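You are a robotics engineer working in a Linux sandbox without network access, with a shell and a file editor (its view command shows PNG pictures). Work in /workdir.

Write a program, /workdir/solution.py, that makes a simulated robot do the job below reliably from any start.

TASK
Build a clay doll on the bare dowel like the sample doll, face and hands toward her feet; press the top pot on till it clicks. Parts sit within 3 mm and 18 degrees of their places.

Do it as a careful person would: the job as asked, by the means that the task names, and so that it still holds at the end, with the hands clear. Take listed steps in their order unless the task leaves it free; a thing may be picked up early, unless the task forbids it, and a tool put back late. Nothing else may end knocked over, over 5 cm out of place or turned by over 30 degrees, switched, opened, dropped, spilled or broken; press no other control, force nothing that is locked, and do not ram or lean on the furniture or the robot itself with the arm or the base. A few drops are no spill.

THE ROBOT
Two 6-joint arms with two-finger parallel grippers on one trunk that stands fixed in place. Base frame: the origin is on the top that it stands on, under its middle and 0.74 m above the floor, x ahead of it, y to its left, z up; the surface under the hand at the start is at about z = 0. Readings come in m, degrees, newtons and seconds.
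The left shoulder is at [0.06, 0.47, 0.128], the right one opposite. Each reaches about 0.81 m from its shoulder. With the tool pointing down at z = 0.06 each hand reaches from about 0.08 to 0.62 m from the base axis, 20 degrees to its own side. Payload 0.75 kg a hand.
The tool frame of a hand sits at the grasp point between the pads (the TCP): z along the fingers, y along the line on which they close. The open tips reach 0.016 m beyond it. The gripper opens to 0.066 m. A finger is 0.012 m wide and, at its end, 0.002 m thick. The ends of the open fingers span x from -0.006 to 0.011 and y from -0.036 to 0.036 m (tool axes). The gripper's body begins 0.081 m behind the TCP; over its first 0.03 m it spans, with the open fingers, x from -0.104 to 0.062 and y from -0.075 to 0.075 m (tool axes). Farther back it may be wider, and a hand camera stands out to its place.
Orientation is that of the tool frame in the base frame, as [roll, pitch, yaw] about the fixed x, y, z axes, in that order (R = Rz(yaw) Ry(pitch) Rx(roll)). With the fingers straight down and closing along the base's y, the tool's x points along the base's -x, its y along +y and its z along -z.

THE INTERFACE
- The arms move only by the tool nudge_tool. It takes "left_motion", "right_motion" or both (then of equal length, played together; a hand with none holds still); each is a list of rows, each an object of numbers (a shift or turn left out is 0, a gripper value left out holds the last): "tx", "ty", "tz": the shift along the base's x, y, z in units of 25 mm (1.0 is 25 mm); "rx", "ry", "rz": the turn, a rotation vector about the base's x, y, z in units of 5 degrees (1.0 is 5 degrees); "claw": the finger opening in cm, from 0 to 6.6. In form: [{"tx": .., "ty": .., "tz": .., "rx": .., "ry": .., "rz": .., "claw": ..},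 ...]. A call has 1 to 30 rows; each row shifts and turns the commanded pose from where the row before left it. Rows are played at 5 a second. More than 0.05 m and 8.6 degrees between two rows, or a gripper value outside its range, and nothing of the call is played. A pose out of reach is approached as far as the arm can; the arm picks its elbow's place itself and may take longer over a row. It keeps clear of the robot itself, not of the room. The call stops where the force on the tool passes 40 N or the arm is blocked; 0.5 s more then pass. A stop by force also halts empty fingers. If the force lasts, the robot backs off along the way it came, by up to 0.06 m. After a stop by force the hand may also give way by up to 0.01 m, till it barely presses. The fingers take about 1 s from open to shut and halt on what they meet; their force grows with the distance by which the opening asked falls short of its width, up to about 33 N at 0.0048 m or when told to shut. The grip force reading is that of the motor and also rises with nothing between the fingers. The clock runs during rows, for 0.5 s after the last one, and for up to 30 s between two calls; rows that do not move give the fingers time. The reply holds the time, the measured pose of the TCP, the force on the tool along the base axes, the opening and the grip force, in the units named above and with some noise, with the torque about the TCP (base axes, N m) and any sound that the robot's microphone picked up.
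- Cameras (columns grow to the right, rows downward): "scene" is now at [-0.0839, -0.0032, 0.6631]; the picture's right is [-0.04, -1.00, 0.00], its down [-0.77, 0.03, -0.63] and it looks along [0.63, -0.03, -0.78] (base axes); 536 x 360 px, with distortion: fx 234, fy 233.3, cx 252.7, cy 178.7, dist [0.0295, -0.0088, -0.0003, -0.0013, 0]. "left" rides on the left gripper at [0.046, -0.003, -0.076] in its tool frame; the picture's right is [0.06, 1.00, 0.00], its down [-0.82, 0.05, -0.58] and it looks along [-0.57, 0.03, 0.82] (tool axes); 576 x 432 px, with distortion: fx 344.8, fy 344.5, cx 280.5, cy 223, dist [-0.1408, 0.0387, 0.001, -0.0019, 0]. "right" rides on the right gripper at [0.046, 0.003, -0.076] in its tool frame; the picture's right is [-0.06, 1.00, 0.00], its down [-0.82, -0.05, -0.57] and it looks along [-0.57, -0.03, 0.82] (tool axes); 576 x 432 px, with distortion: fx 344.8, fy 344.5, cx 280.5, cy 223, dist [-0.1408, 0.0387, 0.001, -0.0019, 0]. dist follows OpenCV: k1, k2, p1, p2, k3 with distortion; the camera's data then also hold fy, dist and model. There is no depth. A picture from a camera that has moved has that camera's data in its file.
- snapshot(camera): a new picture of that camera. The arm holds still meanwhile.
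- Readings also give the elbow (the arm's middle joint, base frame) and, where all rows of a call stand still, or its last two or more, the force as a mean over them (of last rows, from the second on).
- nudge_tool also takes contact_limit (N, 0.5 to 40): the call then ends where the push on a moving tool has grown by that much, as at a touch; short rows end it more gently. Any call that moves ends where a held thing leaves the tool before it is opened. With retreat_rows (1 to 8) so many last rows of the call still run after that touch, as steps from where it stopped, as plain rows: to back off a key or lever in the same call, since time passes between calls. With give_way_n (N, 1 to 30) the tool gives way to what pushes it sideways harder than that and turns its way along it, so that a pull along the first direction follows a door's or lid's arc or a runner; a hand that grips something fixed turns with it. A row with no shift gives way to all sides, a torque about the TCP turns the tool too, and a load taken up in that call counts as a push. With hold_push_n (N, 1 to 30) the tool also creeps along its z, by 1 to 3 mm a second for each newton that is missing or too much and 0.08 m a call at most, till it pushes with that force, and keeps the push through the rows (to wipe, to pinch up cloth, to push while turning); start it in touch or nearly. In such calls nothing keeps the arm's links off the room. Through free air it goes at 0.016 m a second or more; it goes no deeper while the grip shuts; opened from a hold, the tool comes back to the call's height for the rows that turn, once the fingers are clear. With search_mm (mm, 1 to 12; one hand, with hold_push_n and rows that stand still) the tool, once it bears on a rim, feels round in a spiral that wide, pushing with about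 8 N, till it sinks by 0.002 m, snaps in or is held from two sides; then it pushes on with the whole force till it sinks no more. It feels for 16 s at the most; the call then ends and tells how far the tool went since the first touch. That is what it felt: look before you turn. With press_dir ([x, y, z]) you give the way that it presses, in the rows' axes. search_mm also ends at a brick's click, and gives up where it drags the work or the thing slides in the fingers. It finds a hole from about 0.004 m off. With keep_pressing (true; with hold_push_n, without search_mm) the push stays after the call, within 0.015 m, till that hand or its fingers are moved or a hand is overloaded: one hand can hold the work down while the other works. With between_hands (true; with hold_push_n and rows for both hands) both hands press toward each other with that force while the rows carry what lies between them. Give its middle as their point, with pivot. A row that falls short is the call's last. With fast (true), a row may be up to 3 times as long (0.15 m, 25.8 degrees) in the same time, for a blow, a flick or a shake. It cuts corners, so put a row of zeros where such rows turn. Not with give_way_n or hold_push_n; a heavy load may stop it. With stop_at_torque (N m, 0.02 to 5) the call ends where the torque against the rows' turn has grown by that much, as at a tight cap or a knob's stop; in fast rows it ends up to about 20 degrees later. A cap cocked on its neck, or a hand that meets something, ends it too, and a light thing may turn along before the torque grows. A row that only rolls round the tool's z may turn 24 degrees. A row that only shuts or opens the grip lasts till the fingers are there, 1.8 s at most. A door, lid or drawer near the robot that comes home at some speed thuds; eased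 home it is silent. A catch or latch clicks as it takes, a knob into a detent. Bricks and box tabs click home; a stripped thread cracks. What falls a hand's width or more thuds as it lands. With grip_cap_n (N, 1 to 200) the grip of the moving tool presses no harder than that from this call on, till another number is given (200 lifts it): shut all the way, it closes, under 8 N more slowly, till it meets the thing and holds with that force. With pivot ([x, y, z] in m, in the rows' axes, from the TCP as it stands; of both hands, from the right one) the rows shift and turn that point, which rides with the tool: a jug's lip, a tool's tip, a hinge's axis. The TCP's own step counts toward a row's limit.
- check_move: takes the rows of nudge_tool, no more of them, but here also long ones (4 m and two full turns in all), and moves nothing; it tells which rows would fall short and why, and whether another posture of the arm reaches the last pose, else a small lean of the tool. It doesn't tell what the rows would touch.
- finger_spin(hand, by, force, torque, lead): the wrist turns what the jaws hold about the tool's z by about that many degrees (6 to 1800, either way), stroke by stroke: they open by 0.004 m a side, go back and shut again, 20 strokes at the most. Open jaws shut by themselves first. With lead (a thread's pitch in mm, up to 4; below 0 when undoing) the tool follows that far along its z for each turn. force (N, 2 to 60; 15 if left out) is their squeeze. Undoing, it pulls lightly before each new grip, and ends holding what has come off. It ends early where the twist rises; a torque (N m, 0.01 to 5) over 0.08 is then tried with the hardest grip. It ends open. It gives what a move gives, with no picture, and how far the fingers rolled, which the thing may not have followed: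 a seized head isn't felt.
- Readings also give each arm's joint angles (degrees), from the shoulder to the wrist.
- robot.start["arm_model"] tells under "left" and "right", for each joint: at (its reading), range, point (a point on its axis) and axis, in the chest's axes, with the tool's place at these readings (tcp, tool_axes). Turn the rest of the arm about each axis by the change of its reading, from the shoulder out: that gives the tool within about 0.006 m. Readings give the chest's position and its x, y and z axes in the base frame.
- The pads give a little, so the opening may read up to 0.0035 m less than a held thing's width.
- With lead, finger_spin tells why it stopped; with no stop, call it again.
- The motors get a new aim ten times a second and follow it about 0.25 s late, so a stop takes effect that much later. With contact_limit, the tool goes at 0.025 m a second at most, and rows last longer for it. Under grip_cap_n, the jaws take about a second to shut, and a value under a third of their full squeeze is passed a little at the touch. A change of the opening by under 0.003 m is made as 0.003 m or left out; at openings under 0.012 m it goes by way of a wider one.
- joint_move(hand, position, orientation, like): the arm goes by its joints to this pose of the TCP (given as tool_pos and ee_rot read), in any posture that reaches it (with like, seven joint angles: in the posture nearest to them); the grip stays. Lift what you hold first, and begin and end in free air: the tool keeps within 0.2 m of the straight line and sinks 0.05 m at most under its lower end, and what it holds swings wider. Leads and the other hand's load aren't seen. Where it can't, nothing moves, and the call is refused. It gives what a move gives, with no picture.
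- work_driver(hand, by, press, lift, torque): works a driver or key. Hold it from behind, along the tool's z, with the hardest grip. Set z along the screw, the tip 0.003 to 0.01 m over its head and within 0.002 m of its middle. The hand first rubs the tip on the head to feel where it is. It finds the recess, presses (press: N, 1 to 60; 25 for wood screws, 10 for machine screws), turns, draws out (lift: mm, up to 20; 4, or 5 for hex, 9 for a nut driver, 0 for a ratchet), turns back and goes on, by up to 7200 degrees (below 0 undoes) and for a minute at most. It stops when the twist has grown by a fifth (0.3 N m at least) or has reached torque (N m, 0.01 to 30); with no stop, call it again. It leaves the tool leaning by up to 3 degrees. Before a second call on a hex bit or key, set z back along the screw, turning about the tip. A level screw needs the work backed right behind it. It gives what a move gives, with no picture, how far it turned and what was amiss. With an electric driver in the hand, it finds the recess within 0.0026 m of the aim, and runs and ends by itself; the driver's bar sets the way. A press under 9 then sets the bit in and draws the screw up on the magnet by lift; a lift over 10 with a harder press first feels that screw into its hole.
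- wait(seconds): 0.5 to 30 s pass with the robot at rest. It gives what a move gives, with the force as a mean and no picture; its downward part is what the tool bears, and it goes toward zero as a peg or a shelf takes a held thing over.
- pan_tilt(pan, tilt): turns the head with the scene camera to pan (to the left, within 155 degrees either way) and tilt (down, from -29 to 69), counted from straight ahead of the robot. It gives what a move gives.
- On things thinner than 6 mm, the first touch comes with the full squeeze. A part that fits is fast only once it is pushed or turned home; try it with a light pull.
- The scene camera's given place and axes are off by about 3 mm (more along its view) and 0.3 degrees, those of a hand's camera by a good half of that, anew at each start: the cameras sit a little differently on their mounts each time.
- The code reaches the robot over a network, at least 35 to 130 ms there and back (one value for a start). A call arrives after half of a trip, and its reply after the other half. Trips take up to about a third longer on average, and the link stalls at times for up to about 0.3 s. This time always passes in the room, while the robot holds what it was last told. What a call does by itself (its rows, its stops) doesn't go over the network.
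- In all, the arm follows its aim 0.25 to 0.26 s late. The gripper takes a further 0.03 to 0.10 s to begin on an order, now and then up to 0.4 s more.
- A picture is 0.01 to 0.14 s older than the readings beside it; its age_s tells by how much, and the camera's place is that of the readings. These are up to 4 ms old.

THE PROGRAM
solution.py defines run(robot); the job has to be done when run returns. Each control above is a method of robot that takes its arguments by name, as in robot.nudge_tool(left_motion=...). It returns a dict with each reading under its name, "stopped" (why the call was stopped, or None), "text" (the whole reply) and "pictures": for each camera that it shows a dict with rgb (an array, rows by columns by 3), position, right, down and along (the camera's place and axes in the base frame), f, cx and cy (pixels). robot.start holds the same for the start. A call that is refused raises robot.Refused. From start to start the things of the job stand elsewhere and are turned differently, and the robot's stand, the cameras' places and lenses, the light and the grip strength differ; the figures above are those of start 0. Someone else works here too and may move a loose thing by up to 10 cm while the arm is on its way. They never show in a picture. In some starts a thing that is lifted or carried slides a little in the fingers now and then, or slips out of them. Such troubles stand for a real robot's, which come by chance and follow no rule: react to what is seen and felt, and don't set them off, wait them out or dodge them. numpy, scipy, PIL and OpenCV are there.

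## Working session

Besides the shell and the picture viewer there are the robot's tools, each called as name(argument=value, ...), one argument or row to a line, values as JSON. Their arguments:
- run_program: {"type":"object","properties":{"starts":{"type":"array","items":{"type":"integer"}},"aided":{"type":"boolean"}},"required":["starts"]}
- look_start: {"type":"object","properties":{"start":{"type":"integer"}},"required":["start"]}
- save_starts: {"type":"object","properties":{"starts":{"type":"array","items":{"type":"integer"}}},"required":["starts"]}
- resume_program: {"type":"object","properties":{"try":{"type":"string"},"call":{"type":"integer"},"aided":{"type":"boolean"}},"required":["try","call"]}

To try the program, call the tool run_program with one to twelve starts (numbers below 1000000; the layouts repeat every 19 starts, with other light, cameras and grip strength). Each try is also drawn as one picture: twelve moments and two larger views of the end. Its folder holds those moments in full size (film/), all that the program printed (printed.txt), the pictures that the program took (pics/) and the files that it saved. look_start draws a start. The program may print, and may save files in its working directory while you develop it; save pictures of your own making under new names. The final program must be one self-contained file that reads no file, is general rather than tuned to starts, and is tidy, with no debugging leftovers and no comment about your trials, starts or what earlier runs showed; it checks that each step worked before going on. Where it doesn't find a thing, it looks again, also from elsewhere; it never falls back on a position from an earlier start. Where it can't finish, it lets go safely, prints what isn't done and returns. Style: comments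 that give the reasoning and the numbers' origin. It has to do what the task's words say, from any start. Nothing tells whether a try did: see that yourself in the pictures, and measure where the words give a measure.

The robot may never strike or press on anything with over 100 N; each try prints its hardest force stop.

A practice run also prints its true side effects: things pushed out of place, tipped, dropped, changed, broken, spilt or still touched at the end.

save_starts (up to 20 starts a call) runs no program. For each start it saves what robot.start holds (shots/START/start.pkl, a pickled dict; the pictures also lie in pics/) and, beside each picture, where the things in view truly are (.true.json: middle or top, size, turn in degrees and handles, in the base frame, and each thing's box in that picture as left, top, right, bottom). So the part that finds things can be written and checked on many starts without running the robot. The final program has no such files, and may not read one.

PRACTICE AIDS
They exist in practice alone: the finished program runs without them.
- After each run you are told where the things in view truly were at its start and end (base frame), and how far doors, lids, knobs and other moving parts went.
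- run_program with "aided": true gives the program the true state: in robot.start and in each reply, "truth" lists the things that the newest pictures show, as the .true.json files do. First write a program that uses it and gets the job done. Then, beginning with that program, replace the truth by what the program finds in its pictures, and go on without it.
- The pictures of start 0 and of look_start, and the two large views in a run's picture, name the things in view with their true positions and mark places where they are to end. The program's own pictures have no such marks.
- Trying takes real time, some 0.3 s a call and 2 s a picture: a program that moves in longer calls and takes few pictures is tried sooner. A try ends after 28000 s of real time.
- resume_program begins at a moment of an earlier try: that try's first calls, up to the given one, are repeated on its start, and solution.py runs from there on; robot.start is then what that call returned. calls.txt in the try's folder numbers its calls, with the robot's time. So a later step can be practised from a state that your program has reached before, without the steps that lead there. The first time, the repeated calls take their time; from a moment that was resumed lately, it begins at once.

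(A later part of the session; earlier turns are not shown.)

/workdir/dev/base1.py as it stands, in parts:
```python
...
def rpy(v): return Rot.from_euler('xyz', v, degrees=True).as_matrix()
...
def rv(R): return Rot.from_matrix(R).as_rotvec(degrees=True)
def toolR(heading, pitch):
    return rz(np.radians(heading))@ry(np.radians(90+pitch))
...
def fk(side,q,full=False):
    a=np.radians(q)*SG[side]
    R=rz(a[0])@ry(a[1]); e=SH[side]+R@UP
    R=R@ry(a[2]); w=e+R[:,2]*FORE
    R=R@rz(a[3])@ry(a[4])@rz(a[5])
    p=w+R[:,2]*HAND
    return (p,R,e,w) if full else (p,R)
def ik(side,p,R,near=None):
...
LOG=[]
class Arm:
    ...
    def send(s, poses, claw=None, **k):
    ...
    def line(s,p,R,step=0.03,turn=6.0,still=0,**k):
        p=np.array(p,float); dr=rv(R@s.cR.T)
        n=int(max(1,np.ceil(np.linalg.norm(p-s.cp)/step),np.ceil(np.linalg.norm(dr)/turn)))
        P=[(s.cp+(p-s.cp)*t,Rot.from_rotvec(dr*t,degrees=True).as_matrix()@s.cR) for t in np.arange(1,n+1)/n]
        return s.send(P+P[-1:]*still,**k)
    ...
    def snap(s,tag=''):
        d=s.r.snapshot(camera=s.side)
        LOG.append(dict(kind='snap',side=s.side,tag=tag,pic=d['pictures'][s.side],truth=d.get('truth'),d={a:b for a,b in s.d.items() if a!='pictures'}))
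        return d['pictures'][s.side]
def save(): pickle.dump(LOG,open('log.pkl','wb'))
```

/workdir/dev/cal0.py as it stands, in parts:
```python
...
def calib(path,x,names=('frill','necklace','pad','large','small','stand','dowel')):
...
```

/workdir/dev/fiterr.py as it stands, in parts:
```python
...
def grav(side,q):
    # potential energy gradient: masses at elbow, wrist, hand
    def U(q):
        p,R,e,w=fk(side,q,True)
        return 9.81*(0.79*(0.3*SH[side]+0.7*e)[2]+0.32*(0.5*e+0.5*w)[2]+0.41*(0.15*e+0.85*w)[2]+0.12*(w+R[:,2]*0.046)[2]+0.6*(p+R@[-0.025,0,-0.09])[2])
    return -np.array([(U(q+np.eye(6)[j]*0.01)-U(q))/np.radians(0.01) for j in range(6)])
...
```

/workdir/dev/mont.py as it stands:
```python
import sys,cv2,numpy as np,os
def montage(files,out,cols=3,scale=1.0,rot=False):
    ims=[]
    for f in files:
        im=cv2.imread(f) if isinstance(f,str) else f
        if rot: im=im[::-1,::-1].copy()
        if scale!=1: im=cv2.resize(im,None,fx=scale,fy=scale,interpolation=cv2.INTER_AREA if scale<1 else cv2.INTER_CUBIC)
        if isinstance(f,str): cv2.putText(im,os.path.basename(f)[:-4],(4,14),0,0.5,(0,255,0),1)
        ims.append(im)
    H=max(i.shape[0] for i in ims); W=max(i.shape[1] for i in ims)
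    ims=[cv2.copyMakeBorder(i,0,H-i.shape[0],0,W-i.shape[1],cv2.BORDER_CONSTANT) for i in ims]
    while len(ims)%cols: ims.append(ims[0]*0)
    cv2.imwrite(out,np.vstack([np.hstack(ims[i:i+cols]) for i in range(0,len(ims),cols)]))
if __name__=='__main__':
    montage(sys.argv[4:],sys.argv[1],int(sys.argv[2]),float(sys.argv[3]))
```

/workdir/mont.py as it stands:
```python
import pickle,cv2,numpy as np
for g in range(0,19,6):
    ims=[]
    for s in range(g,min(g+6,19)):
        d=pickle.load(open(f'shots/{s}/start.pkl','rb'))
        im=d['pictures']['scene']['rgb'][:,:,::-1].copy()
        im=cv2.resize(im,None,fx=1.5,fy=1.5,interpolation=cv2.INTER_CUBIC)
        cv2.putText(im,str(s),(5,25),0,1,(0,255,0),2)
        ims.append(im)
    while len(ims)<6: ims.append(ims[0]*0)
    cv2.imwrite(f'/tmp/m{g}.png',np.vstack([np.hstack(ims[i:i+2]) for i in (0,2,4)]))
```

View /tmp/a.png

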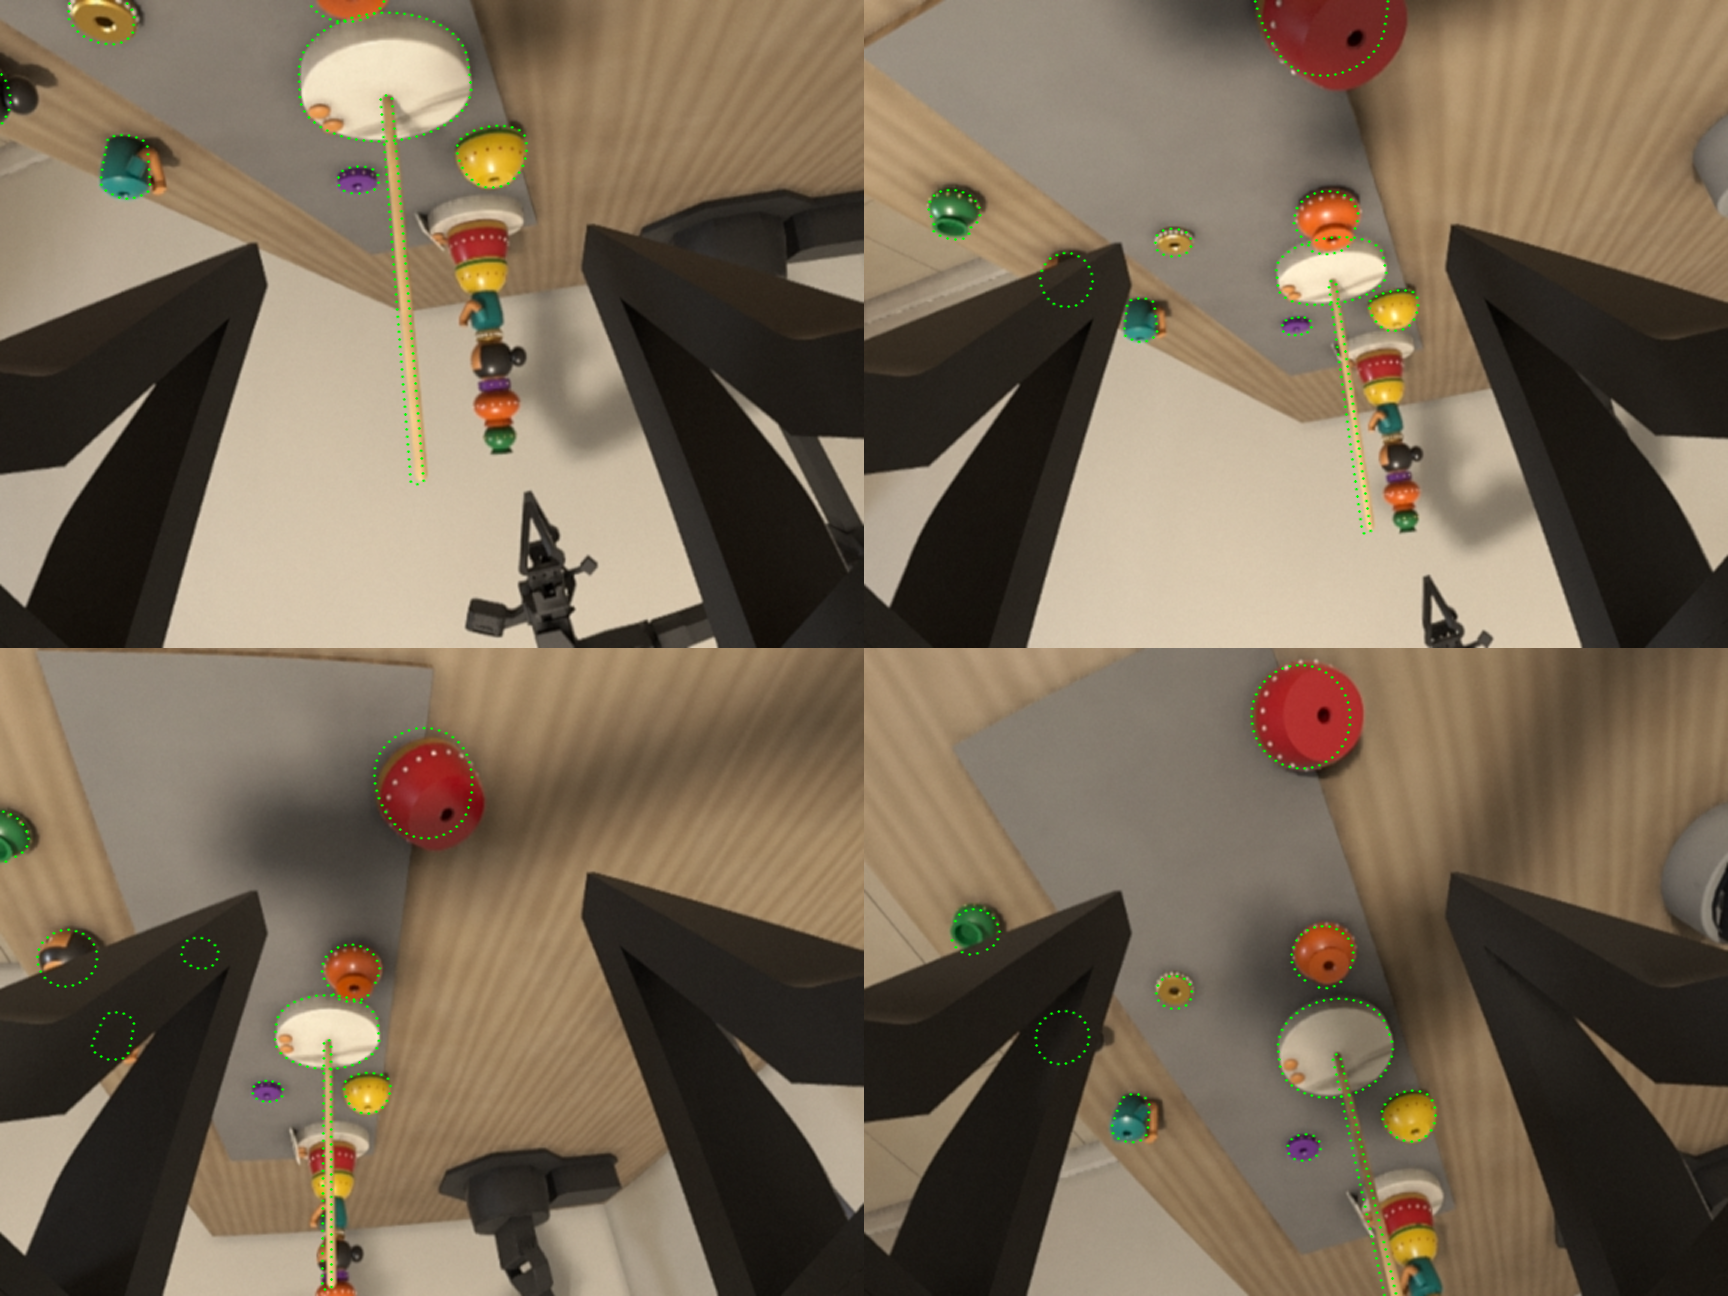

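```bash
cd /workdir/dev; cat > /tmp/x.py <<'E'
__name__='x'
exec(open('/workdir/dev/cal0.py').read())
for p in ('0','19'): calib('../runs/005_start'+p,np.array([-1,-.5,0,2,4.1,-2.5,0,0,0.]))
# joint dead bands
for p in ('0','19'):
  L=[e for e in pickle.load(open(f'../runs/005_start{p}/log.pkl','rb')) if e['kind']=='move' and e['side']=='right']
  E=[];S=[];prev=None
  for e in L:
    d=e['d'];q=np.delete(d['right_joint angles'],2);q=ik('right',np.array(d['right_tool_pos']),rpy(d['right_ee_rot']),q);qc=ik('right',e['cp'],e['cR'],q)
    if prev is not None: E.append(q-qc);S.append(np.where(abs(qc-prev)>2,np.sign(qc-prev),0))
    prev=qc
  E=np.array(E)[8:];S=np.array(S)[8:]
  for j in range(6): print(j,'up %.2f+-%.2f down %.2f+-%.2f'%(E[S[:,j]>0,j].mean(),E[S[:,j]>0,j].std(),E[S[:,j]<0,j].mean(),E[S[:,j]<0,j].std()))
E
python3 /tmp/x.py
```

```text
../runs/005_start0 [-1.38  0.66 -1.01  1.97  4.44 -2.86  3.33 -2.66 -5.41] 0.39851009348094835 4922
../runs/005_start19 [-1.31  0.67 -1.05  1.93  4.37 -2.58  1.21 -4.31 -0.15] 0.419699702517029 5727
0 up -0.64+-0.52 down -0.39+-0.26
1 up -0.13+-0.56 down 0.18+-0.53
2 up -0.55+-0.52 down -0.06+-0.51
3 up 0.73+-0.57 down 1.07+-0.65
4 up 1.12+-0.70 down 1.16+-0.87
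5 up -1.05+-0.75 down -0.31+-0.65
0 up -0.84+-0.59 down -0.40+-0.35
1 up -0.03+-0.70 down 0.15+-0.52
2 up -0.53+-0.58 down -0.25+-0.56
3 up 0.81+-0.66 down 1.24+-0.82
4 up 1.20+-0.78 down 1.19+-0.99
5 up -1.39+-1.05 down -0.40+-0.85
```

```bash
cd /workdir/dev; cat > /tmp/x.py <<'E'
import pickle,cv2,numpy as np
from mont import montage
ims=[]
for s in range(8):
    d=pickle.load(open(f'../shots/{s}/start.pkl','rb')); im=d['pictures']['right']['rgb'][:,:,::-1]
    c=np.hstack([im[135:215,140:200],im[135:215,370:430]]); c=cv2.resize(c,None,fx=3.5,fy=3.5,interpolation=cv2.INTER_CUBIC)
    c[::70]=(0,255,0);c[:,::70]=(0,255,0)
    ims.append(c)
montage(ims,'/tmp/a.png',4)
E
PYTHONPATH=. python3 /tmp/x.py
```

```text
Traceback (most recent call last):
  File "/tmp/x.py", line 1, in <module>
    import pickle,cv2,numpy as np
ModuleNotFoundError: No module named 'cv2'
```

View /tmp/a.png

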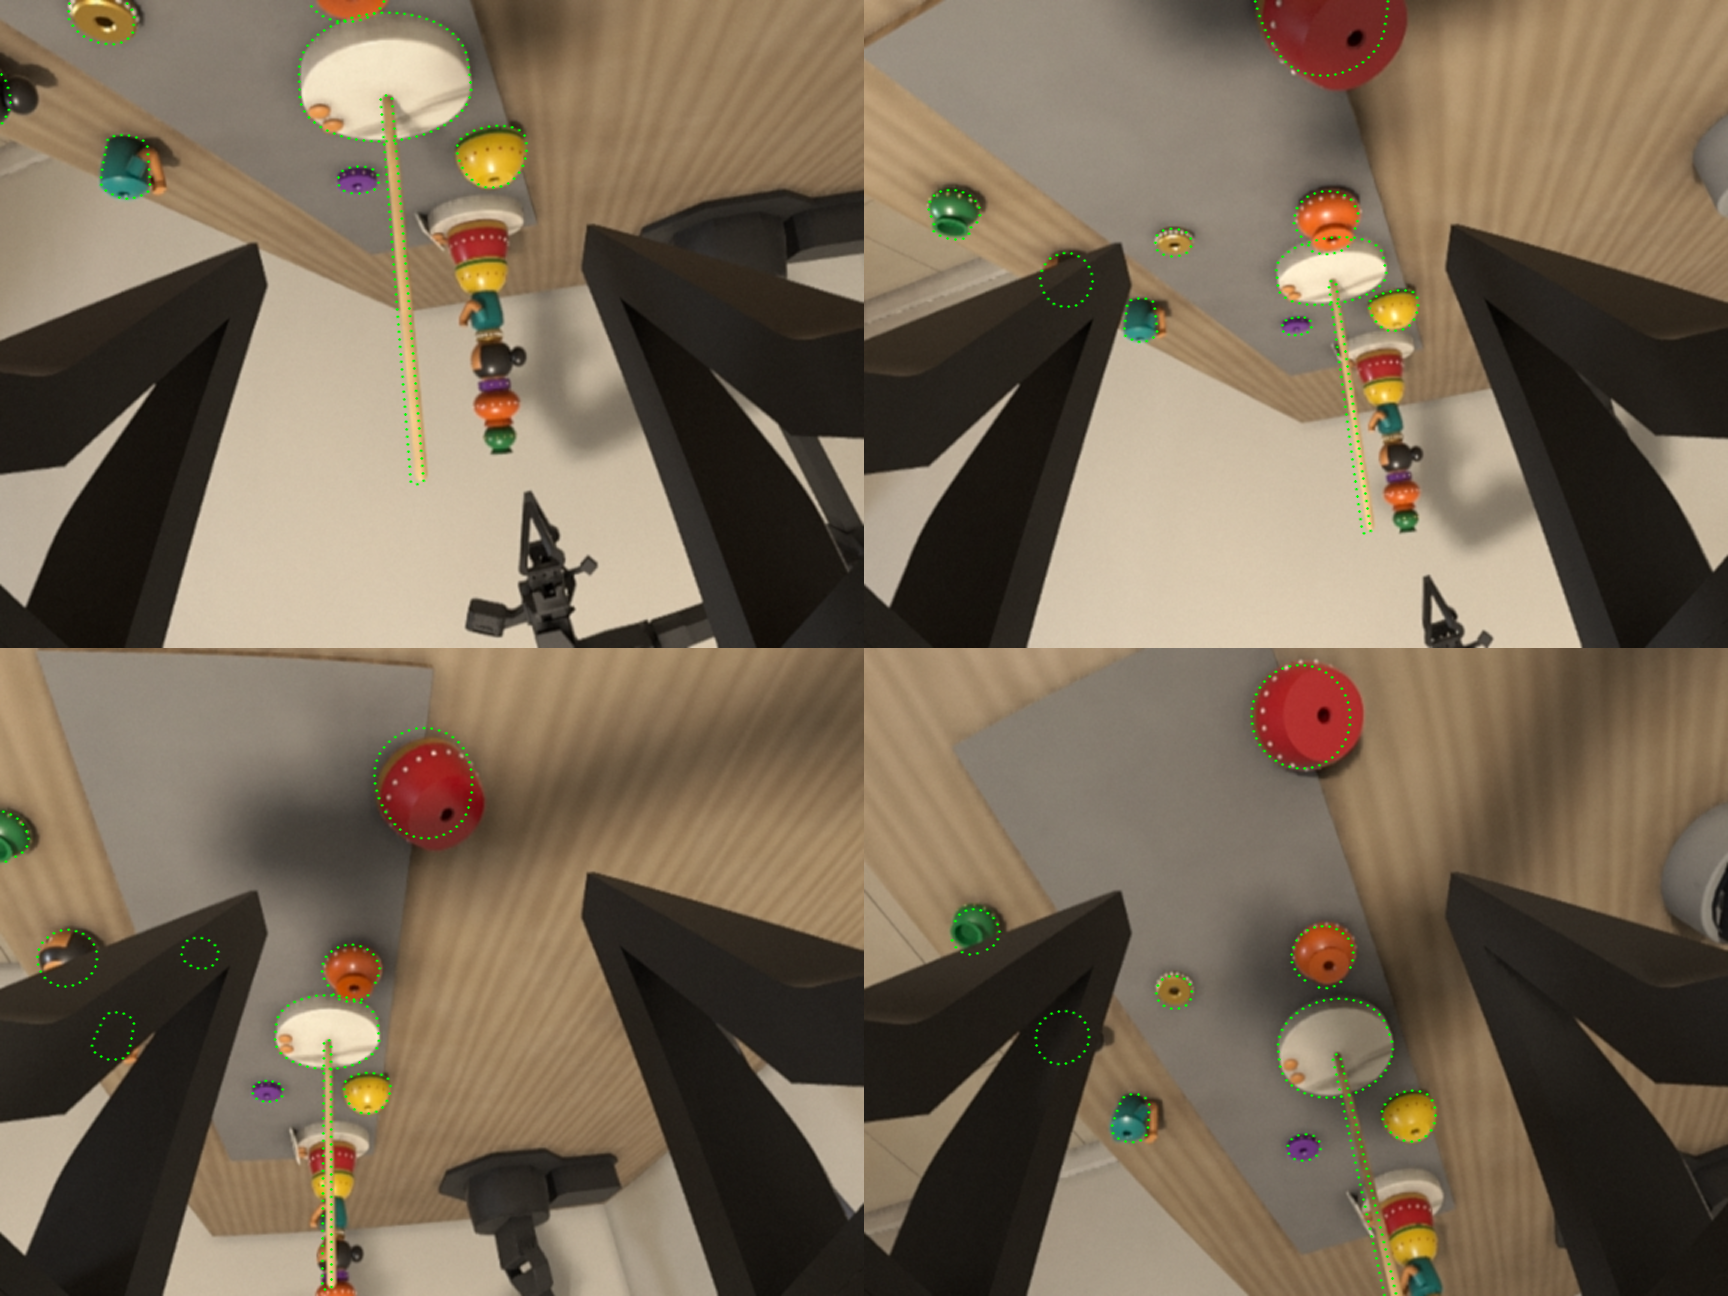

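```bash
cd /workdir/dev; cp /tmp/x.py t.py; python3 t.py && echo ok
```

```text
ok
```

View /tmp/a.png

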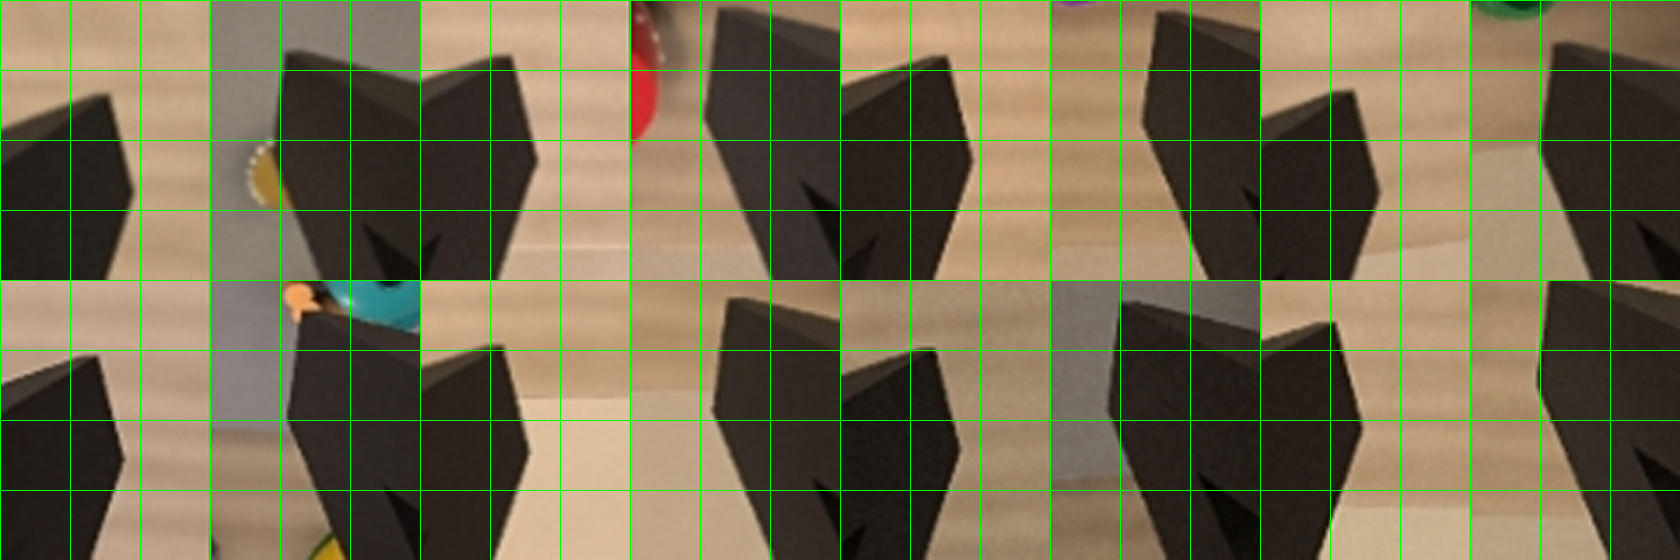

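```bash
cd /workdir/dev; cat > t.py <<'E'
__name__='x'
exec(open('fiterr.py').read())
for p in ('0','19'):
  L=[e for e in pickle.load(open(f'../runs/005_start{p}/log.pkl','rb')) if e['kind']=='move' and e['side']=='right']
  D=[];prev=None
  for e in L:
    d=e['d'];q=np.delete(d['right_joint angles'],2);q=ik('right',np.array(d['right_tool_pos']),rpy(d['right_ee_rot']),q);qc=ik('right',e['cp'],e['cR'],q)
    if prev is not None: D.append((q,e['cp'],e['cR'],np.where(abs(qc-prev)>2.5,np.sign(qc-prev),0),grav('right',q),np.r_[d['right_contact_force'],d['right_torque']]))
    prev=qc
  D=D[8:]
  def res(x):
    return np.array([(q-ik('right',cp+x[:3]/1000,cR@Rot.from_rotvec(x[3:6],degrees=True).as_matrix(),q)+s*x[6:12]-g*x[12:18])*abs(s) for q,cp,cR,s,g,F in D])
  s=least_squares(lambda x:np.r_[res(x).ravel(),x[12:]*0.1],np.zeros(18),loss='soft_l1',f_scale=0.1); print(s.x[:6],s.x[6:12],s.x[12:],res(s.x).std(0))
  x=s.x
  # torque vs lag
  E=[];T=[]
  for q,cp,cR,sg,g,F in D:
    E.append(q-ik('right',cp+x[:3]/1000,cR@Rot.from_rotvec(x[3:6],degrees=True).as_matrix(),q))
    p0,R0=fk('right',q); J=np.array([np.r_[(fk('right',q+np.eye(6)[j]*.01)[0]-p0),np.radians(rv(fk('right',q+np.eye(6)[j]*.01)[1]@R0.T))]/np.radians(.01) for j in range(6)])
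    T.append(J@F)
  E=np.array(E);T=np.array(T)
  for j in range(6): 
    k=np.polyfit(E[:,j],T[:,j],1); print(j,'Nm/deg %.3f off %.3f corr %.2f'%(k[0],k[1],np.corrcoef(E[:,j],T[:,j])[0,1]),np.sort(E[:,j])[::5])
E
python3 t.py
```

```text
[-1.11 -0.41  7.52 -0.93 -0.81 -0.02] [0.28 0.48 0.48 0.2  0.12 0.36] [0.   0.16 0.12 0.67 0.57 0.08] [0.23 0.2  0.26 0.2  0.24 0.29]
0 Nm/deg 0.534 off 0.049 corr 0.42 [-0.59 -0.53 -0.34 -0.24 -0.2   0.05  0.17  0.31  0.51]
1 Nm/deg -0.072 off 0.174 corr -0.05 [0.   0.13 0.27 0.38 0.46 0.71 0.91 1.03 1.29]
2 Nm/deg 3.354 off -1.389 corr 0.86 [-0.36 -0.19 -0.08  0.07  0.22  0.59  0.86  1.    1.42]
3 Nm/deg -0.399 off -0.025 corr -0.51 [-0.74 -0.42 -0.27 -0.16 -0.02  0.02  0.2   0.35  0.51]
4 Nm/deg -1.499 off 0.190 corr -0.39 [-0.49 -0.3  -0.17 -0.02  0.08  0.18  0.26  0.38  0.59]
5 Nm/deg 0.122 off 0.002 corr 0.76 [-1.06 -0.54 -0.38 -0.17  0.01  0.27  0.32  0.43  0.8 ]
[-0.39 -0.44  7.13 -1.04 -0.73  0.04] [0.32 0.41 0.38 0.18 0.12 0.43] [-0.    0.13  0.12  0.57  0.64  0.06] [0.22 0.21 0.27 0.21 0.27 0.31]
0 Nm/deg 0.501 off 0.020 corr 0.43 [-0.77 -0.41 -0.36 -0.28 -0.17  0.05  0.28  0.41  0.59]
1 Nm/deg 0.256 off -0.008 corr 0.15 [-0.08  0.07  0.17  0.25  0.37  0.52  0.73  0.95  1.16]
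2 Nm/deg 3.452 off -1.389 corr 0.79 [-0.4  -0.19  0.04  0.1   0.37  0.61  0.74  0.95  1.25]
3 Nm/deg -0.280 off -0.011 corr -0.33 [-0.82 -0.44 -0.23 -0.15 -0.01  0.06  0.18  0.31  0.57]
4 Nm/deg -0.610 off 0.141 corr -0.17 [-0.72 -0.25 -0.11  0.01  0.13  0.24  0.35  0.43  0.62]
5 Nm/deg 0.099 off 0.007 corr 0.76 [-1.37 -0.58 -0.44 -0.32 -0.11  0.27  0.4   0.48  0.69]
```

```bash
cd /workdir; cat > dev/base2.py <<'E'
BAND=np.array([0.30,0.42,0.42,0.19,0.13,0.38]); SOFT=np.array([0,0.145,0.12,0.6,0.6,0.])
def grav(side,q):
    def U(q):
        p,R,e,w=fk(side,q,True)
        return 9.81*(0.79*0.7*e[2]+0.32*(0.5*e+0.5*w)[2]+0.41*(0.15*e+0.85*w)[2]+0.12*(w+R[:,2]*0.046)[2]+0.6*(p+R@[-0.025,0,-0.09])[2])
    u=U(q); return -np.array([(U(q+np.eye(6)[j]*0.01)-u)/np.radians(0.01) for j in range(6)])
class Arm2(Arm):
    def __init__(s,robot,side,off=np.zeros(6)):
        s.off=np.array(off); Arm.__init__(s,robot,side)
        s.cp,s.cR=fk(side,s.q-SOFT*grav(side,s.q)); s.bias=np.zeros(6); s.dir=np.zeros(6); s.goal=s.q.copy()
    def take(s,d):
        Arm.take(s,d); q=ik(s.side,s.p,s.R,s.q)
        if q is not None and abs(q[4])>8: s.q=q
        s.tp,s.tR=fk(s.side,s.q+s.off)
    def path(s,Q,still=1,**k):
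        P=[];prev=s.goal
        for q in Q:
            d=q-prev; s.dir=np.where(np.abs(d)>0.02,np.sign(d),s.dir); prev=q
            P.append(fk(s.side,q+s.bias+s.dir*BAND-SOFT*grav(s.side,q)))
        s.goal=prev
        return s.send(P+P[-1:]*still,**k)
    def jmove(s,p,R,**k):
        q=ik(s.side,np.array(p),R,s.q+s.off)-s.off; q0=s.goal; n=1
        while True:
            Q=[q0+(q-q0)*t for t in np.arange(0,n+1)/n]; P=[fk(s.side,a) for a in Q]
            if all(np.linalg.norm(a[0]-b[0])<0.03 and np.linalg.norm(rv(a[1]@b[1].T))<6.5 for a,b in zip(P,P[1:])) and np.abs(q-q0).max()/n<10: break
            n+=1
        return s.path(Q[1:],**k)
    def lmove(s,p,R=None,step=0.01,**k):
        p0,R0=fk(s.side,s.goal+s.off); R=R0 if R is None else R; p=np.array(p); dr=rv(R@R0.T)
        n=int(max(1,np.ceil(np.linalg.norm(p-p0)/step),np.ceil(np.linalg.norm(dr)/4))); Q=[];q=s.goal+s.off
        for t in np.arange(1,n+1)/n:
            q=ik(s.side,p0+(p-p0)*t,Rot.from_rotvec(dr*t,degrees=True).as_matrix()@R0,q); Q.append(q-s.off)
        return s.path(Q,**k)
    def err(s):
        p,R=fk(s.side,s.goal+s.off); return np.r_[(s.tp-p)*1000,rv(s.tR@R.T)]
    def settle(s,n=6,tol=0.4,v=False):
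        for i in range(n):
            e=s.goal-s.q
            if v: print('  settle',s.err(),e,s.dir)
            if np.linalg.norm(s.err()[:3])<tol: break
            act=np.abs(e)>np.array([.03,.03,.04,.1,.08,.2])
            rev=act&(np.sign(e)!=s.dir)
            s.bias+=np.where(act,e,0)-rev*np.sign(e)*BAND*0.5
            s.dir=np.where(act,np.sign(e),s.dir)
            s.path([s.goal],still=1)
    def claw(s,w,**k):
        return s.send([(s.cp,s.cR)],claw=w,**k)
def tr(d,n):
    for t in d['truth']:
        if n in t['name']: return t['centre'],t['yaw'],t['tilt']
E
cat dev/base1.py dev/base2.py > solution.py; cat >> solution.py <<'E'
def run(robot):
    L, A = Arm2(robot,'left'), Arm2(robot,'right',[-1.38,0.66,-1.01,1.97,4.44,-2.86])
    L.lmove(L.p+[0,0,0.06], toolR(0,88),step=0.03)
    L.lmove([0.34,0.22,0.32], toolR(-60,65),step=0.03)
    L.lmove([0.22,0.16,0.27], toolR(-50,40),step=0.03)
    def look(n):
        A.snap(n); L.take(A.d); L.snap(n); print(n,A.d['time'],'w',A.w,A.d['right_gripper_force'],'tcp',A.tp*1000,'err',A.err(),'F',A.F,tr(LOG[-1],'large'),tr(LOG[-1],'stand'))
    R=toolR(80,45); c=np.array([0.315,-0.06,0.009+0.013]); g=R[:,2]*0.009
    A.jmove(c-g+[0,-0.04,0.08],R)
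    A.lmove(c-g-R[:,2]*0.03); A.settle(v=True)
    A.lmove(c-g,step=0.005); A.settle(v=True); look('at')
    A.claw(0); look('shut')
    A.lmove(c-g+[0,0,0.05]); look('lift')
    top=np.array([0.335,0.03,0.222+0.013]); R=toolR(85,45); g=R[:,2]*0.009
    A.lmove(top-g+[0,-0.05,0.02],R,step=0.02)
    A.lmove(top-g+[0,0,0.015]); A.lmove(top-g+[0,0,0.005],step=0.003); A.settle(v=True); look('over')
    for dz in (-0.005,-0.015,-0.04,-0.08,-0.12,-0.16,-0.19):
        d=A.lmove(top-g+[0,0,dz],step=0.003 if dz>-0.02 else 0.006,contact_limit=15); look('down %g'%dz)
        if d['stopped']: break
    A.claw(6.6); look('open')
    save()
E
```

```text
(no output)
```

run_program(
  starts=[0],
  aided=true,
)

```text
start 0: the program ran to its end; ended at 65 s after 61 calls; force stops 0; side effects: doll stand is still touched; picture: runs/006_start0/film.png
truly, at the start (base frame, m): doll skirt middle [0.274, -0.205, 0.025], turned -47.0 degrees; doll frill middle [0.297, 0.135, 0.023], turned 88.0 degrees; doll bodice middle [0.517, 0.035, 0.018], turned -155.0 degrees; doll necklace middle [0.425, -0.07, 0.014], turned 90.0 degrees; doll head middle [0.515, -0.067, 0.018], turned 49.0 degrees; pot pad middle [0.4, 0.136, 0.014], turned 106.0 degrees; large water pot middle [0.315, -0.06, 0.025], turned 28.0 degrees; small water pot middle [0.526, -0.17, 0.013], turned 158.0 degrees; doll stand middle [0.335, 0.03, 0.115], turned 90.0 degrees; sample doll middle [0.337, 0.265, 0.122], turned 90.0 degrees; narrow project board middle [0.375, 0.03, 0.005], turned 90.0 degrees
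truly, at the end (base frame, m): doll skirt middle [0.273, -0.205, 0.025], turned -47.0 degrees; doll frill middle [0.297, 0.135, 0.023], turned 88.0 degrees; doll bodice middle [0.517, 0.035, 0.018], turned -155.0 degrees; doll necklace middle [0.425, -0.07, 0.014], turned 90.0 degrees; doll head middle [0.515, -0.067, 0.018], turned 49.0 degrees; pot pad middle [0.4, 0.136, 0.014], turned 106.0 degrees; large water pot middle [0.372, -0.134, 0.025], turned 29.0 degrees; doll stand middle [0.313, 0.034, 0.115], turned 92.0 degrees; narrow project board middle [0.375, 0.03, 0.005], turned 90.0 degrees; sample doll middle [0.337, 0.265, 0.122], turned 90.0 degrees
 -0.134, 0.025], 29.0, 0) ([0.335, 0.03, 0.115], 90.0, 0)
lift 33.7 w 0.0 23.7 tcp [312.65 -68.02  72.41] err [-1.24 -1.76 -5.95 -1.03  0.82  0.12] F [-0.9  0.6 -4.4] ([0.372, -0.134, 0.025], 29.0, 0) ([0.335, 0.03, 0.115], 90.0, 0)
  settle [-0.42  1.33 -2.97 -0.13 -0.18  0.05] [-0.2  -0.21 -0.21  0.17  0.44  0.08] [ 1.  1.  1.  1. -1. -1.]
  settle [-1.83 -0.13 -1.6  -0.46  0.27  0.42] [-0.09 -0.14  0.13  0.04 -0.62  0.06] [-1. -1. -1.  1.  1. -1.]
  settle [ 0.01 -0.13 -0.89 -0.3   0.11  0.06] [-0.   -0.15  0.2   0.19 -0.34 -0.15] [-1. -1.  1.  1. -1. -1.]
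  settle [ 1.51  0.89  0.4   0.42  0.09 -0.17] [ 0.15 -0.15  0.11 -0.45  0.29  0.19] [-1. -1.  1.  1. -1. -1.]
  settle [ 1.59 -1.01 -2.88 -0.4  -0.08  0.05] [ 0.16 -0.2  -0.07  0.18 -0.1   0.22] [ 1. -1.  1. -1.  1. -1.]
  settle [-0.11  0.63 -0.13  0.05  0.05 -0.47] [-0.17  0.04 -0.1   0.33  0.37 -0.68] [ 1. -1. -1.  1. -1.  1.]
over 46.5 w 0.0 23.8 tcp [332.23  24.78 246.86] err [-2.21  1.12  0.5   0.35  0.11  0.45] F [ 0.   1.3 -0.5] ([0.372, -0.134, 0.025], 29.0, 0) ([0.335, 0.03, 0.115], 90.0, 0)
down -0.005 48.4 w 0.0 23.6 tcp [334.54  23.17 237.94] err [ 0.1  -0.49  1.58  0.03 -0.23  0.08] F [3.1 3.8 2.8] ([0.372, -0.134, 0.025], 29.0, 0) ([0.335, 0.03, 0.115], 90.0, 0)
down -0.015 50.3 w 0.0 23.5 tcp [334.35  23.15 230.9 ] err [-0.1  -0.51  4.53  0.15 -0.41  0.05] F [0.4 1.9 2.5] ([0.372, -0.134, 0.025], 29.0, 0) ([0.335, 0.03, 0.115], 90.0, 0)
down -0.04 52.3 w 0.0 24.0 tcp [335.59  21.28 209.7 ] err [ 1.14 -2.38  8.34  0.74 -0.5  -0.11] F [2.  1.2 4.4] ([0.372, -0.134, 0.025], 29.0, 0) ([0.335, 0.03, 0.116], 90.0, 0)
down -0.08 55.0 w 0.0 23.8 tcp [336.89  21.67 169.77] err [ 2.44 -1.99  8.41  0.98 -0.57 -0.23] F [1.8 1.5 4.7] ([0.372, -0.134, 0.025], 29.0, 0) ([0.335, 0.03, 0.116], 90.0, 0)
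down -0.12 57.9 w 0.0 24.0 tcp [337.23  21.26 127.65] err [ 2.78 -2.4   6.28  0.82 -0.54 -0.36] F [2.  2.  2.3] ([0.372, -0.134, 0.025], 29.0, 0) ([0.335, 0.03, 0.115], 90.0, 0)
down -0.16 60.6 w 0.0 23.6 tcp [338.24  20.58  88.43] err [ 3.8  -3.08  7.07  0.28 -0.86 -0.33] F [1.5 0.6 2.9] ([0.372, -0.134, 0.025], 29.0, 0) ([0.335, 0.03, 0.115], 90.0, 0)
down -0.19 62.9 w 0.0 23.6 tcp [338.08  20.51  58.63] err [ 3.63 -3.15  7.27  0.22 -0.66 -0.46] F [1.7 1.4 3.4] ([0.372, -0.134, 0.025], 29.0, 0) ([0.335, 0.03, 0.115], 90.0, 0)
open 64.7 w 0.0657 0.1 tcp [344.35  16.96  58.07] err [ 9.91 -6.7   6.71  0.23 -0.66 -1.16] F [ 1.2 -0.9  1.1] ([0.372, -0.134, 0.025], 29.0, 0) ([0.313, 0.034, 0.115], 92.0, 0)
```

```bash
cd /workdir; head -22 runs/006_start0/printed.txt | cut -c1-250; cat > dev/show.py <<'E'
import pickle,sys,cv2
sys.path.insert(0,'/workdir/dev')
from mont import montage
L=[e for e in pickle.load(open(sys.argv[1]+'/log.pkl','rb')) if e['kind']=='snap']
sel=eval(sys.argv[2]); ims=[]
for i in sel:
    e=L[i]; im=e['pic']['rgb'][:,:,::-1].copy()
    if e['side']!='scene': im=im[::-1,::-1].copy()
    cv2.putText(im,f"{i} {e['side']} {e['tag']}",(4,20),0,0.7,(0,255,0),2); ims.append(im)
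montage(ims,'/tmp/a.png',int(sys.argv[3]),float(sys.argv[4]))
E
python3 dev/show.py runs/006_start0 "[0,2,4,6,7,9,11,-1]" 4 0.75
```

```text
  settle [-0.18 -1.03 -1.41 -0.37  0.16 -0.16] [-0.02 -0.04 -0.06  0.7   0.17 -0.8 ] [ 1.  1.  1.  1. -1. -1.]
  settle [-1.21  1.12  0.49  0.21 -0.07  0.24] [-0.16  0.02 -0.04 -0.57 -0.09  0.62] [ 1. -1. -1.  1.  1. -1.]
  settle [ 0.13 -0.83 -0.61 -0.29 -0.01 -0.1 ] [-0.01  0.03 -0.03  0.64  0.19 -0.62] [-1. -1. -1. -1. -1.  1.]
  settle [ 0.33  0.91  0.64  0.35  0.12 -0.05] [ 0.06 -0.08  0.09 -0.69 -0.21  0.51] [-1.  1. -1.  1.  1. -1.]
  settle [ 0.01 -0.66 -1.22 -0.41 -0.22  0.29] [-0.01 -0.09  0.05  0.82  0.11 -0.34] [ 1. -1.  1. -1. -1.  1.]
  settle [-0.81  0.48 -0.43  0.04  0.51 -0.05] [-0.01 -0.12  0.11  0.31 -0.3  -0.68] [ 1. -1.  1.  1.  1. -1.]
  settle [ 1.11 -0.6  -0.29  0.44 -0.43 -0.48] [ 0.02  0.01 -0.46 -3.07  0.35  2.95] [ 1.  1. -1.  1. -1. -1.]
  settle [-0.4   0.47  0.28 -0.39  0.32  0.26] [-0.01 -0.02  0.42  2.47 -0.21 -2.45] [ 1.  1. -1. -1.  1.  1.]
  settle [ 0.41  1.36  1.11  0.07 -0.28  0.3 ] [-0.06 -0.02  0.28  0.35 -0.03 -0.06] [ 1.  1.  1.  1. -1. -1.]
  settle [-0.56 -0.16 -0.5   0.21 -0.04  0.04] [ 0.   -0.03 -0.24 -1.21 -0.09  1.26] [-1.  1.  1.  1. -1. -1.]
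  settle [-0.45 -0.82 -0.55 -0.32  0.29  0.04] [ 0.05  0.03  0.05  1.35 -0.09 -1.39] [-1. -1. -1. -1. -1.  1.]
  settle [ 1.43  0.52  0.6   0.23 -0.34 -0.33] [-0.04 -0.01 -0.02 -1.26  0.33  1.13] [ 1. -1.  1.  1. -1. -1.]
at 29.6 w 0.066 0.1 tcp [313.07 -67.91  27.4 ] err [-0.82 -1.64 -0.96 -0.59  0.04  0.16] F [ 2.4  2.3 -1.5] ([0.372, -0.134, 0.025], 29.0, 1) ([0.335, 0.03, 0.115], 90.0, 0)
shut 31.5 w 0.0 23.8 tcp [311.69 -67.97  27.11] err [-2.2  -1.71 -1.26 -0.39  0.21  0.25] F [-0.2  1.3 -2.1] ([0.372, -0.134, 0.025], 29.0, 0) ([0.335, 0.03, 0.115], 90.0, 0)
lift 33.7 w 0.0 23.7 tcp [312.65 -68.02  72.41] err [-1.24 -1.76 -5.95 -1.03  0.82  0.12] F [-0.9  0.6 -4.4] ([0.372, -0.134, 0.025], 29.0, 0) ([0.335, 0.03, 0.115], 90.0, 0)
  settle [-0.42  1.33 -2.97 -0.13 -0.18  0.05] [-0.2  -0.21 -0.21  0.17  0.44  0.08] [ 1.  1.  1.  1. -1. -1.]
  settle [-1.83 -0.13 -1.6  -0.46  0.27  0.42] [-0.09 -0.14  0.13  0.04 -0.62  0.06] [-1. -1. -1.  1.  1. -1.]
  settle [ 0.01 -0.13 -0.89 -0.3   0.11  0.06] [-0.   -0.15  0.2   0.19 -0.34 -0.15] [-1. -1.  1.  1. -1. -1.]
  settle [ 1.51  0.89  0.4   0.42  0.09 -0.17] [ 0.15 -0.15  0.11 -0.45  0.29  0.19] [-1. -1.  1.  1. -1. -1.]
  settle [ 1.59 -1.01 -2.88 -0.4  -0.08  0.05] [ 0.16 -0.2  -0.07  0.18 -0.1   0.22] [ 1. -1.  1. -1.  1. -1.]
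  settle [-0.11  0.63 -0.13  0.05  0.05 -0.47] [-0.17  0.04 -0.1   0.33  0.37 -0.68] [ 1. -1. -1.  1. -1.  1.]
over 46.5 w 0.0 23.8 tcp [332.23  24.78 246.86] err [-2.21  1.12  0.5   0.35  0.11  0.45] F [ 0.   1.3 -0.5] ([0.372, -0.134, 0.025], 29.0, 0) ([0.335, 0.03, 0.115], 90.0, 0)
```

View /tmp/a.png

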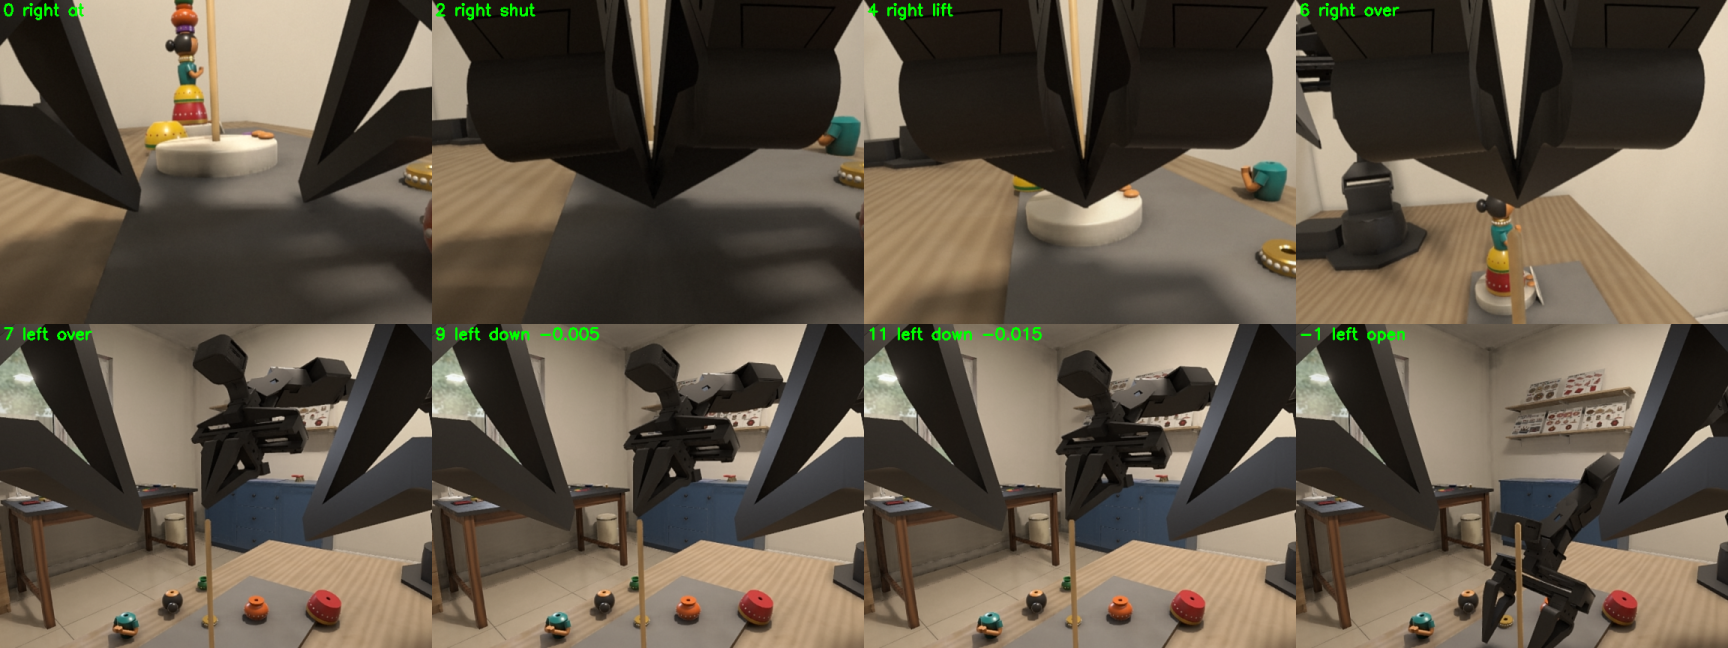

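```bash
cd /workdir; cat dev/base1.py dev/base2.py > solution.py; cat >> solution.py <<'E'
def run(robot):
    L, A = Arm2(robot,'left'), Arm2(robot,'right')
    L.lmove(L.p+[0,0.03,0.05], toolR(0,88),step=0.03)
    A.jmove([0.30,-0.08,0.25],toolR(88,45))
    q0=ik('right',A.cp,A.cR,A.q); rec=[]
    def go(dq,still=0):
        A.send([fk('right',q0+dq)]*(1+still)); rec.append(np.r_[A.d['time'],dq*np.ones(6),A.q-q0,A.F,A.d['right_torque']])
    sg=np.array([1,1,-1,1,1,1])
    for a in list(np.arange(0,1.6,0.15))+list(np.arange(1.5,-1.6,-0.15))+list(np.arange(-1.5,1.6,0.15)): go(a*sg)
    for i in range(6): go(1.5*sg,10)
    for a in (-1,-1,0,0,-0.5,-0.5,0.5,0.5,2,2,1,1,3,3,0,0,0): go(a*sg)
    for j in range(6):
        for a in (0.5,1,1.2,1.4,0.9,0.4,0.2,0,-0.2,0): go(a*np.eye(6)[j])
    np.save('rec.npy',rec)
E
```

```text
(no output)
```

run_program(
  starts=[0,4],
)

```text
start 0: the program ran to its end; ended at 130 s after 138 calls; force stops 0; side effects: none; picture: runs/007_start0/film.png
truly, at the start (base frame, m): doll skirt middle [0.274, -0.205, 0.025], turned -47.0 degrees; doll frill middle [0.297, 0.135, 0.023], turned 88.0 degrees; doll bodice middle [0.517, 0.035, 0.018], turned -155.0 degrees; doll necklace middle [0.425, -0.07, 0.014], turned 90.0 degrees; doll head middle [0.515, -0.067, 0.018], turned 49.0 degrees; pot pad middle [0.4, 0.136, 0.014], turned 106.0 degrees; large water pot middle [0.315, -0.06, 0.025], turned 28.0 degrees; small water pot middle [0.526, -0.17, 0.013], turned 158.0 degrees; doll stand middle [0.335, 0.03, 0.115], turned 90.0 degrees; sample doll middle [0.337, 0.265, 0.122], turned 90.0 degrees; narrow project board middle [0.375, 0.03, 0.005], turned 90.0 degrees
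truly, at the end (base frame, m): doll skirt middle [0.274, -0.205, 0.025], turned -47.0 degrees; doll frill middle [0.297, 0.135, 0.023], turned 88.0 degrees; doll bodice middle [0.517, 0.035, 0.018], turned -155.0 degrees; doll necklace middle [0.425, -0.07, 0.014], turned 90.0 degrees; doll head middle [0.515, -0.067, 0.018], turned 49.0 degrees; pot pad middle [0.4, 0.136, 0.014], turned 106.0 degrees; large water pot middle [0.315, -0.06, 0.025], turned 28.0 degrees; small water pot middle [0.526, -0.17, 0.013], turned 158.0 degrees; sample doll middle [0.337, 0.265, 0.122], turned 90.0 degrees; doll stand middle [0.335, 0.03, 0.115], turned 90.0 degrees; narrow project board middle [0.375, 0.03, 0.005], turned 90.0 degrees

start 4: the program ran to its end; ended at 124 s after 138 calls; force stops 0; side effects: none; picture: runs/007_start4/film.png
truly, at the start (base frame, m): doll skirt middle [0.259, -0.165, 0.022], turned 62.0 degrees; doll frill middle [0.527, -0.116, 0.014], turned 168.0 degrees; doll bodice middle [0.407, -0.151, 0.027], turned 32.0 degrees; doll necklace middle [0.292, -0.073, 0.014], turned 135.0 degrees; doll head middle [0.228, 0.062, 0.018], turned 130.0 degrees; pot pad middle [0.525, -0.187, 0.005], turned -138.0 degrees; large water pot middle [0.361, -0.063, 0.025], turned -93.0 degrees; small water pot middle [0.165, -0.152, 0.013], turned 104.0 degrees; doll stand middle [0.335, 0.03, 0.115], turned 90.0 degrees; narrow project board middle [0.375, 0.03, 0.005], turned 90.0 degrees; sample doll middle [0.338, 0.265, 0.122], turned 90.0 degrees
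truly, at the end (base frame, m): doll skirt middle [0.259, -0.165, 0.022], turned 62.0 degrees; doll frill middle [0.527, -0.116, 0.014], turned 168.0 degrees; doll bodice middle [0.407, -0.151, 0.027], turned 32.0 degrees; doll necklace middle [0.292, -0.073, 0.014], turned 135.0 degrees; doll head middle [0.228, 0.062, 0.018], turned 130.0 degrees; large water pot middle [0.361, -0.063, 0.025], turned -93.0 degrees; small water pot middle [0.165, -0.152, 0.013], turned 104.0 degrees; doll stand middle [0.335, 0.03, 0.115], turned 90.0 degrees; sample doll middle [0.338, 0.265, 0.122], turned 90.0 degrees; narrow project board middle [0.375, 0.03, 0.005], turned 90.0 degrees
```

```bash
cd /workdir; python3 -c "import matplotlib" ; cat > dev/plot.py <<'E'
import cv2,numpy as np
def plot(series,W=560,H=300,title=''):
    im=np.full((H,W,3),255,'u1'); X=np.concatenate([s[0] for s in series]);Y=np.concatenate([s[1] for s in series])
    x0,x1,y0,y1=X.min(),X.max()+1e-9,Y.min(),Y.max()+1e-9
    f=lambda x,y:np.c_[30+(x-x0)/(x1-x0)*(W-40),H-15-(y-y0)/(y1-y0)*(H-30)].astype(int)
    st=10**np.floor(np.log10(y1-y0)); st/=2 if (y1-y0)/st<5 else 1
    for y in np.arange(np.ceil(y0/st)*st,y1,st):
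        p=f(np.array([x0,x1]),np.array([y,y])); cv2.line(im,tuple(p[0]),tuple(p[1]),(210,210,210)); cv2.putText(im,'%g'%round(y,4),(0,p[0,1]),0,0.35,(0,0,0))
    for s,c in zip(series,[(0,0,0),(0,0,255),(255,0,0),(0,160,0),(200,0,200),(0,160,200)]*3):
        p=f(np.asarray(s[0]),np.asarray(s[1])); cv2.polylines(im,[p],False,c,1,cv2.LINE_AA)
        for u in p: cv2.circle(im,tuple(u),1,c,-1)
    cv2.putText(im,title,(40,12),0,0.45,(0,0,0)); return im
E
cd dev; cat > t.py <<'E'
from plot import *; from mont import montage
a=np.load('../runs/007_start0/rec.npy');b=np.load('../runs/007_start4/rec.npy');n=np.arange(len(a))
montage([plot([(n,a[:,1+j]),(n,a[:,7+j]),(n,b[:,7+j])],850,300,str(j)) for j in range(6)],'/tmp/a.png',2)
E
python3 t.py
```

```text
Traceback (most recent call last):
  File "<string>", line 1, in <module>
    import matplotlib
ModuleNotFoundError: No module named 'matplotlib'
```

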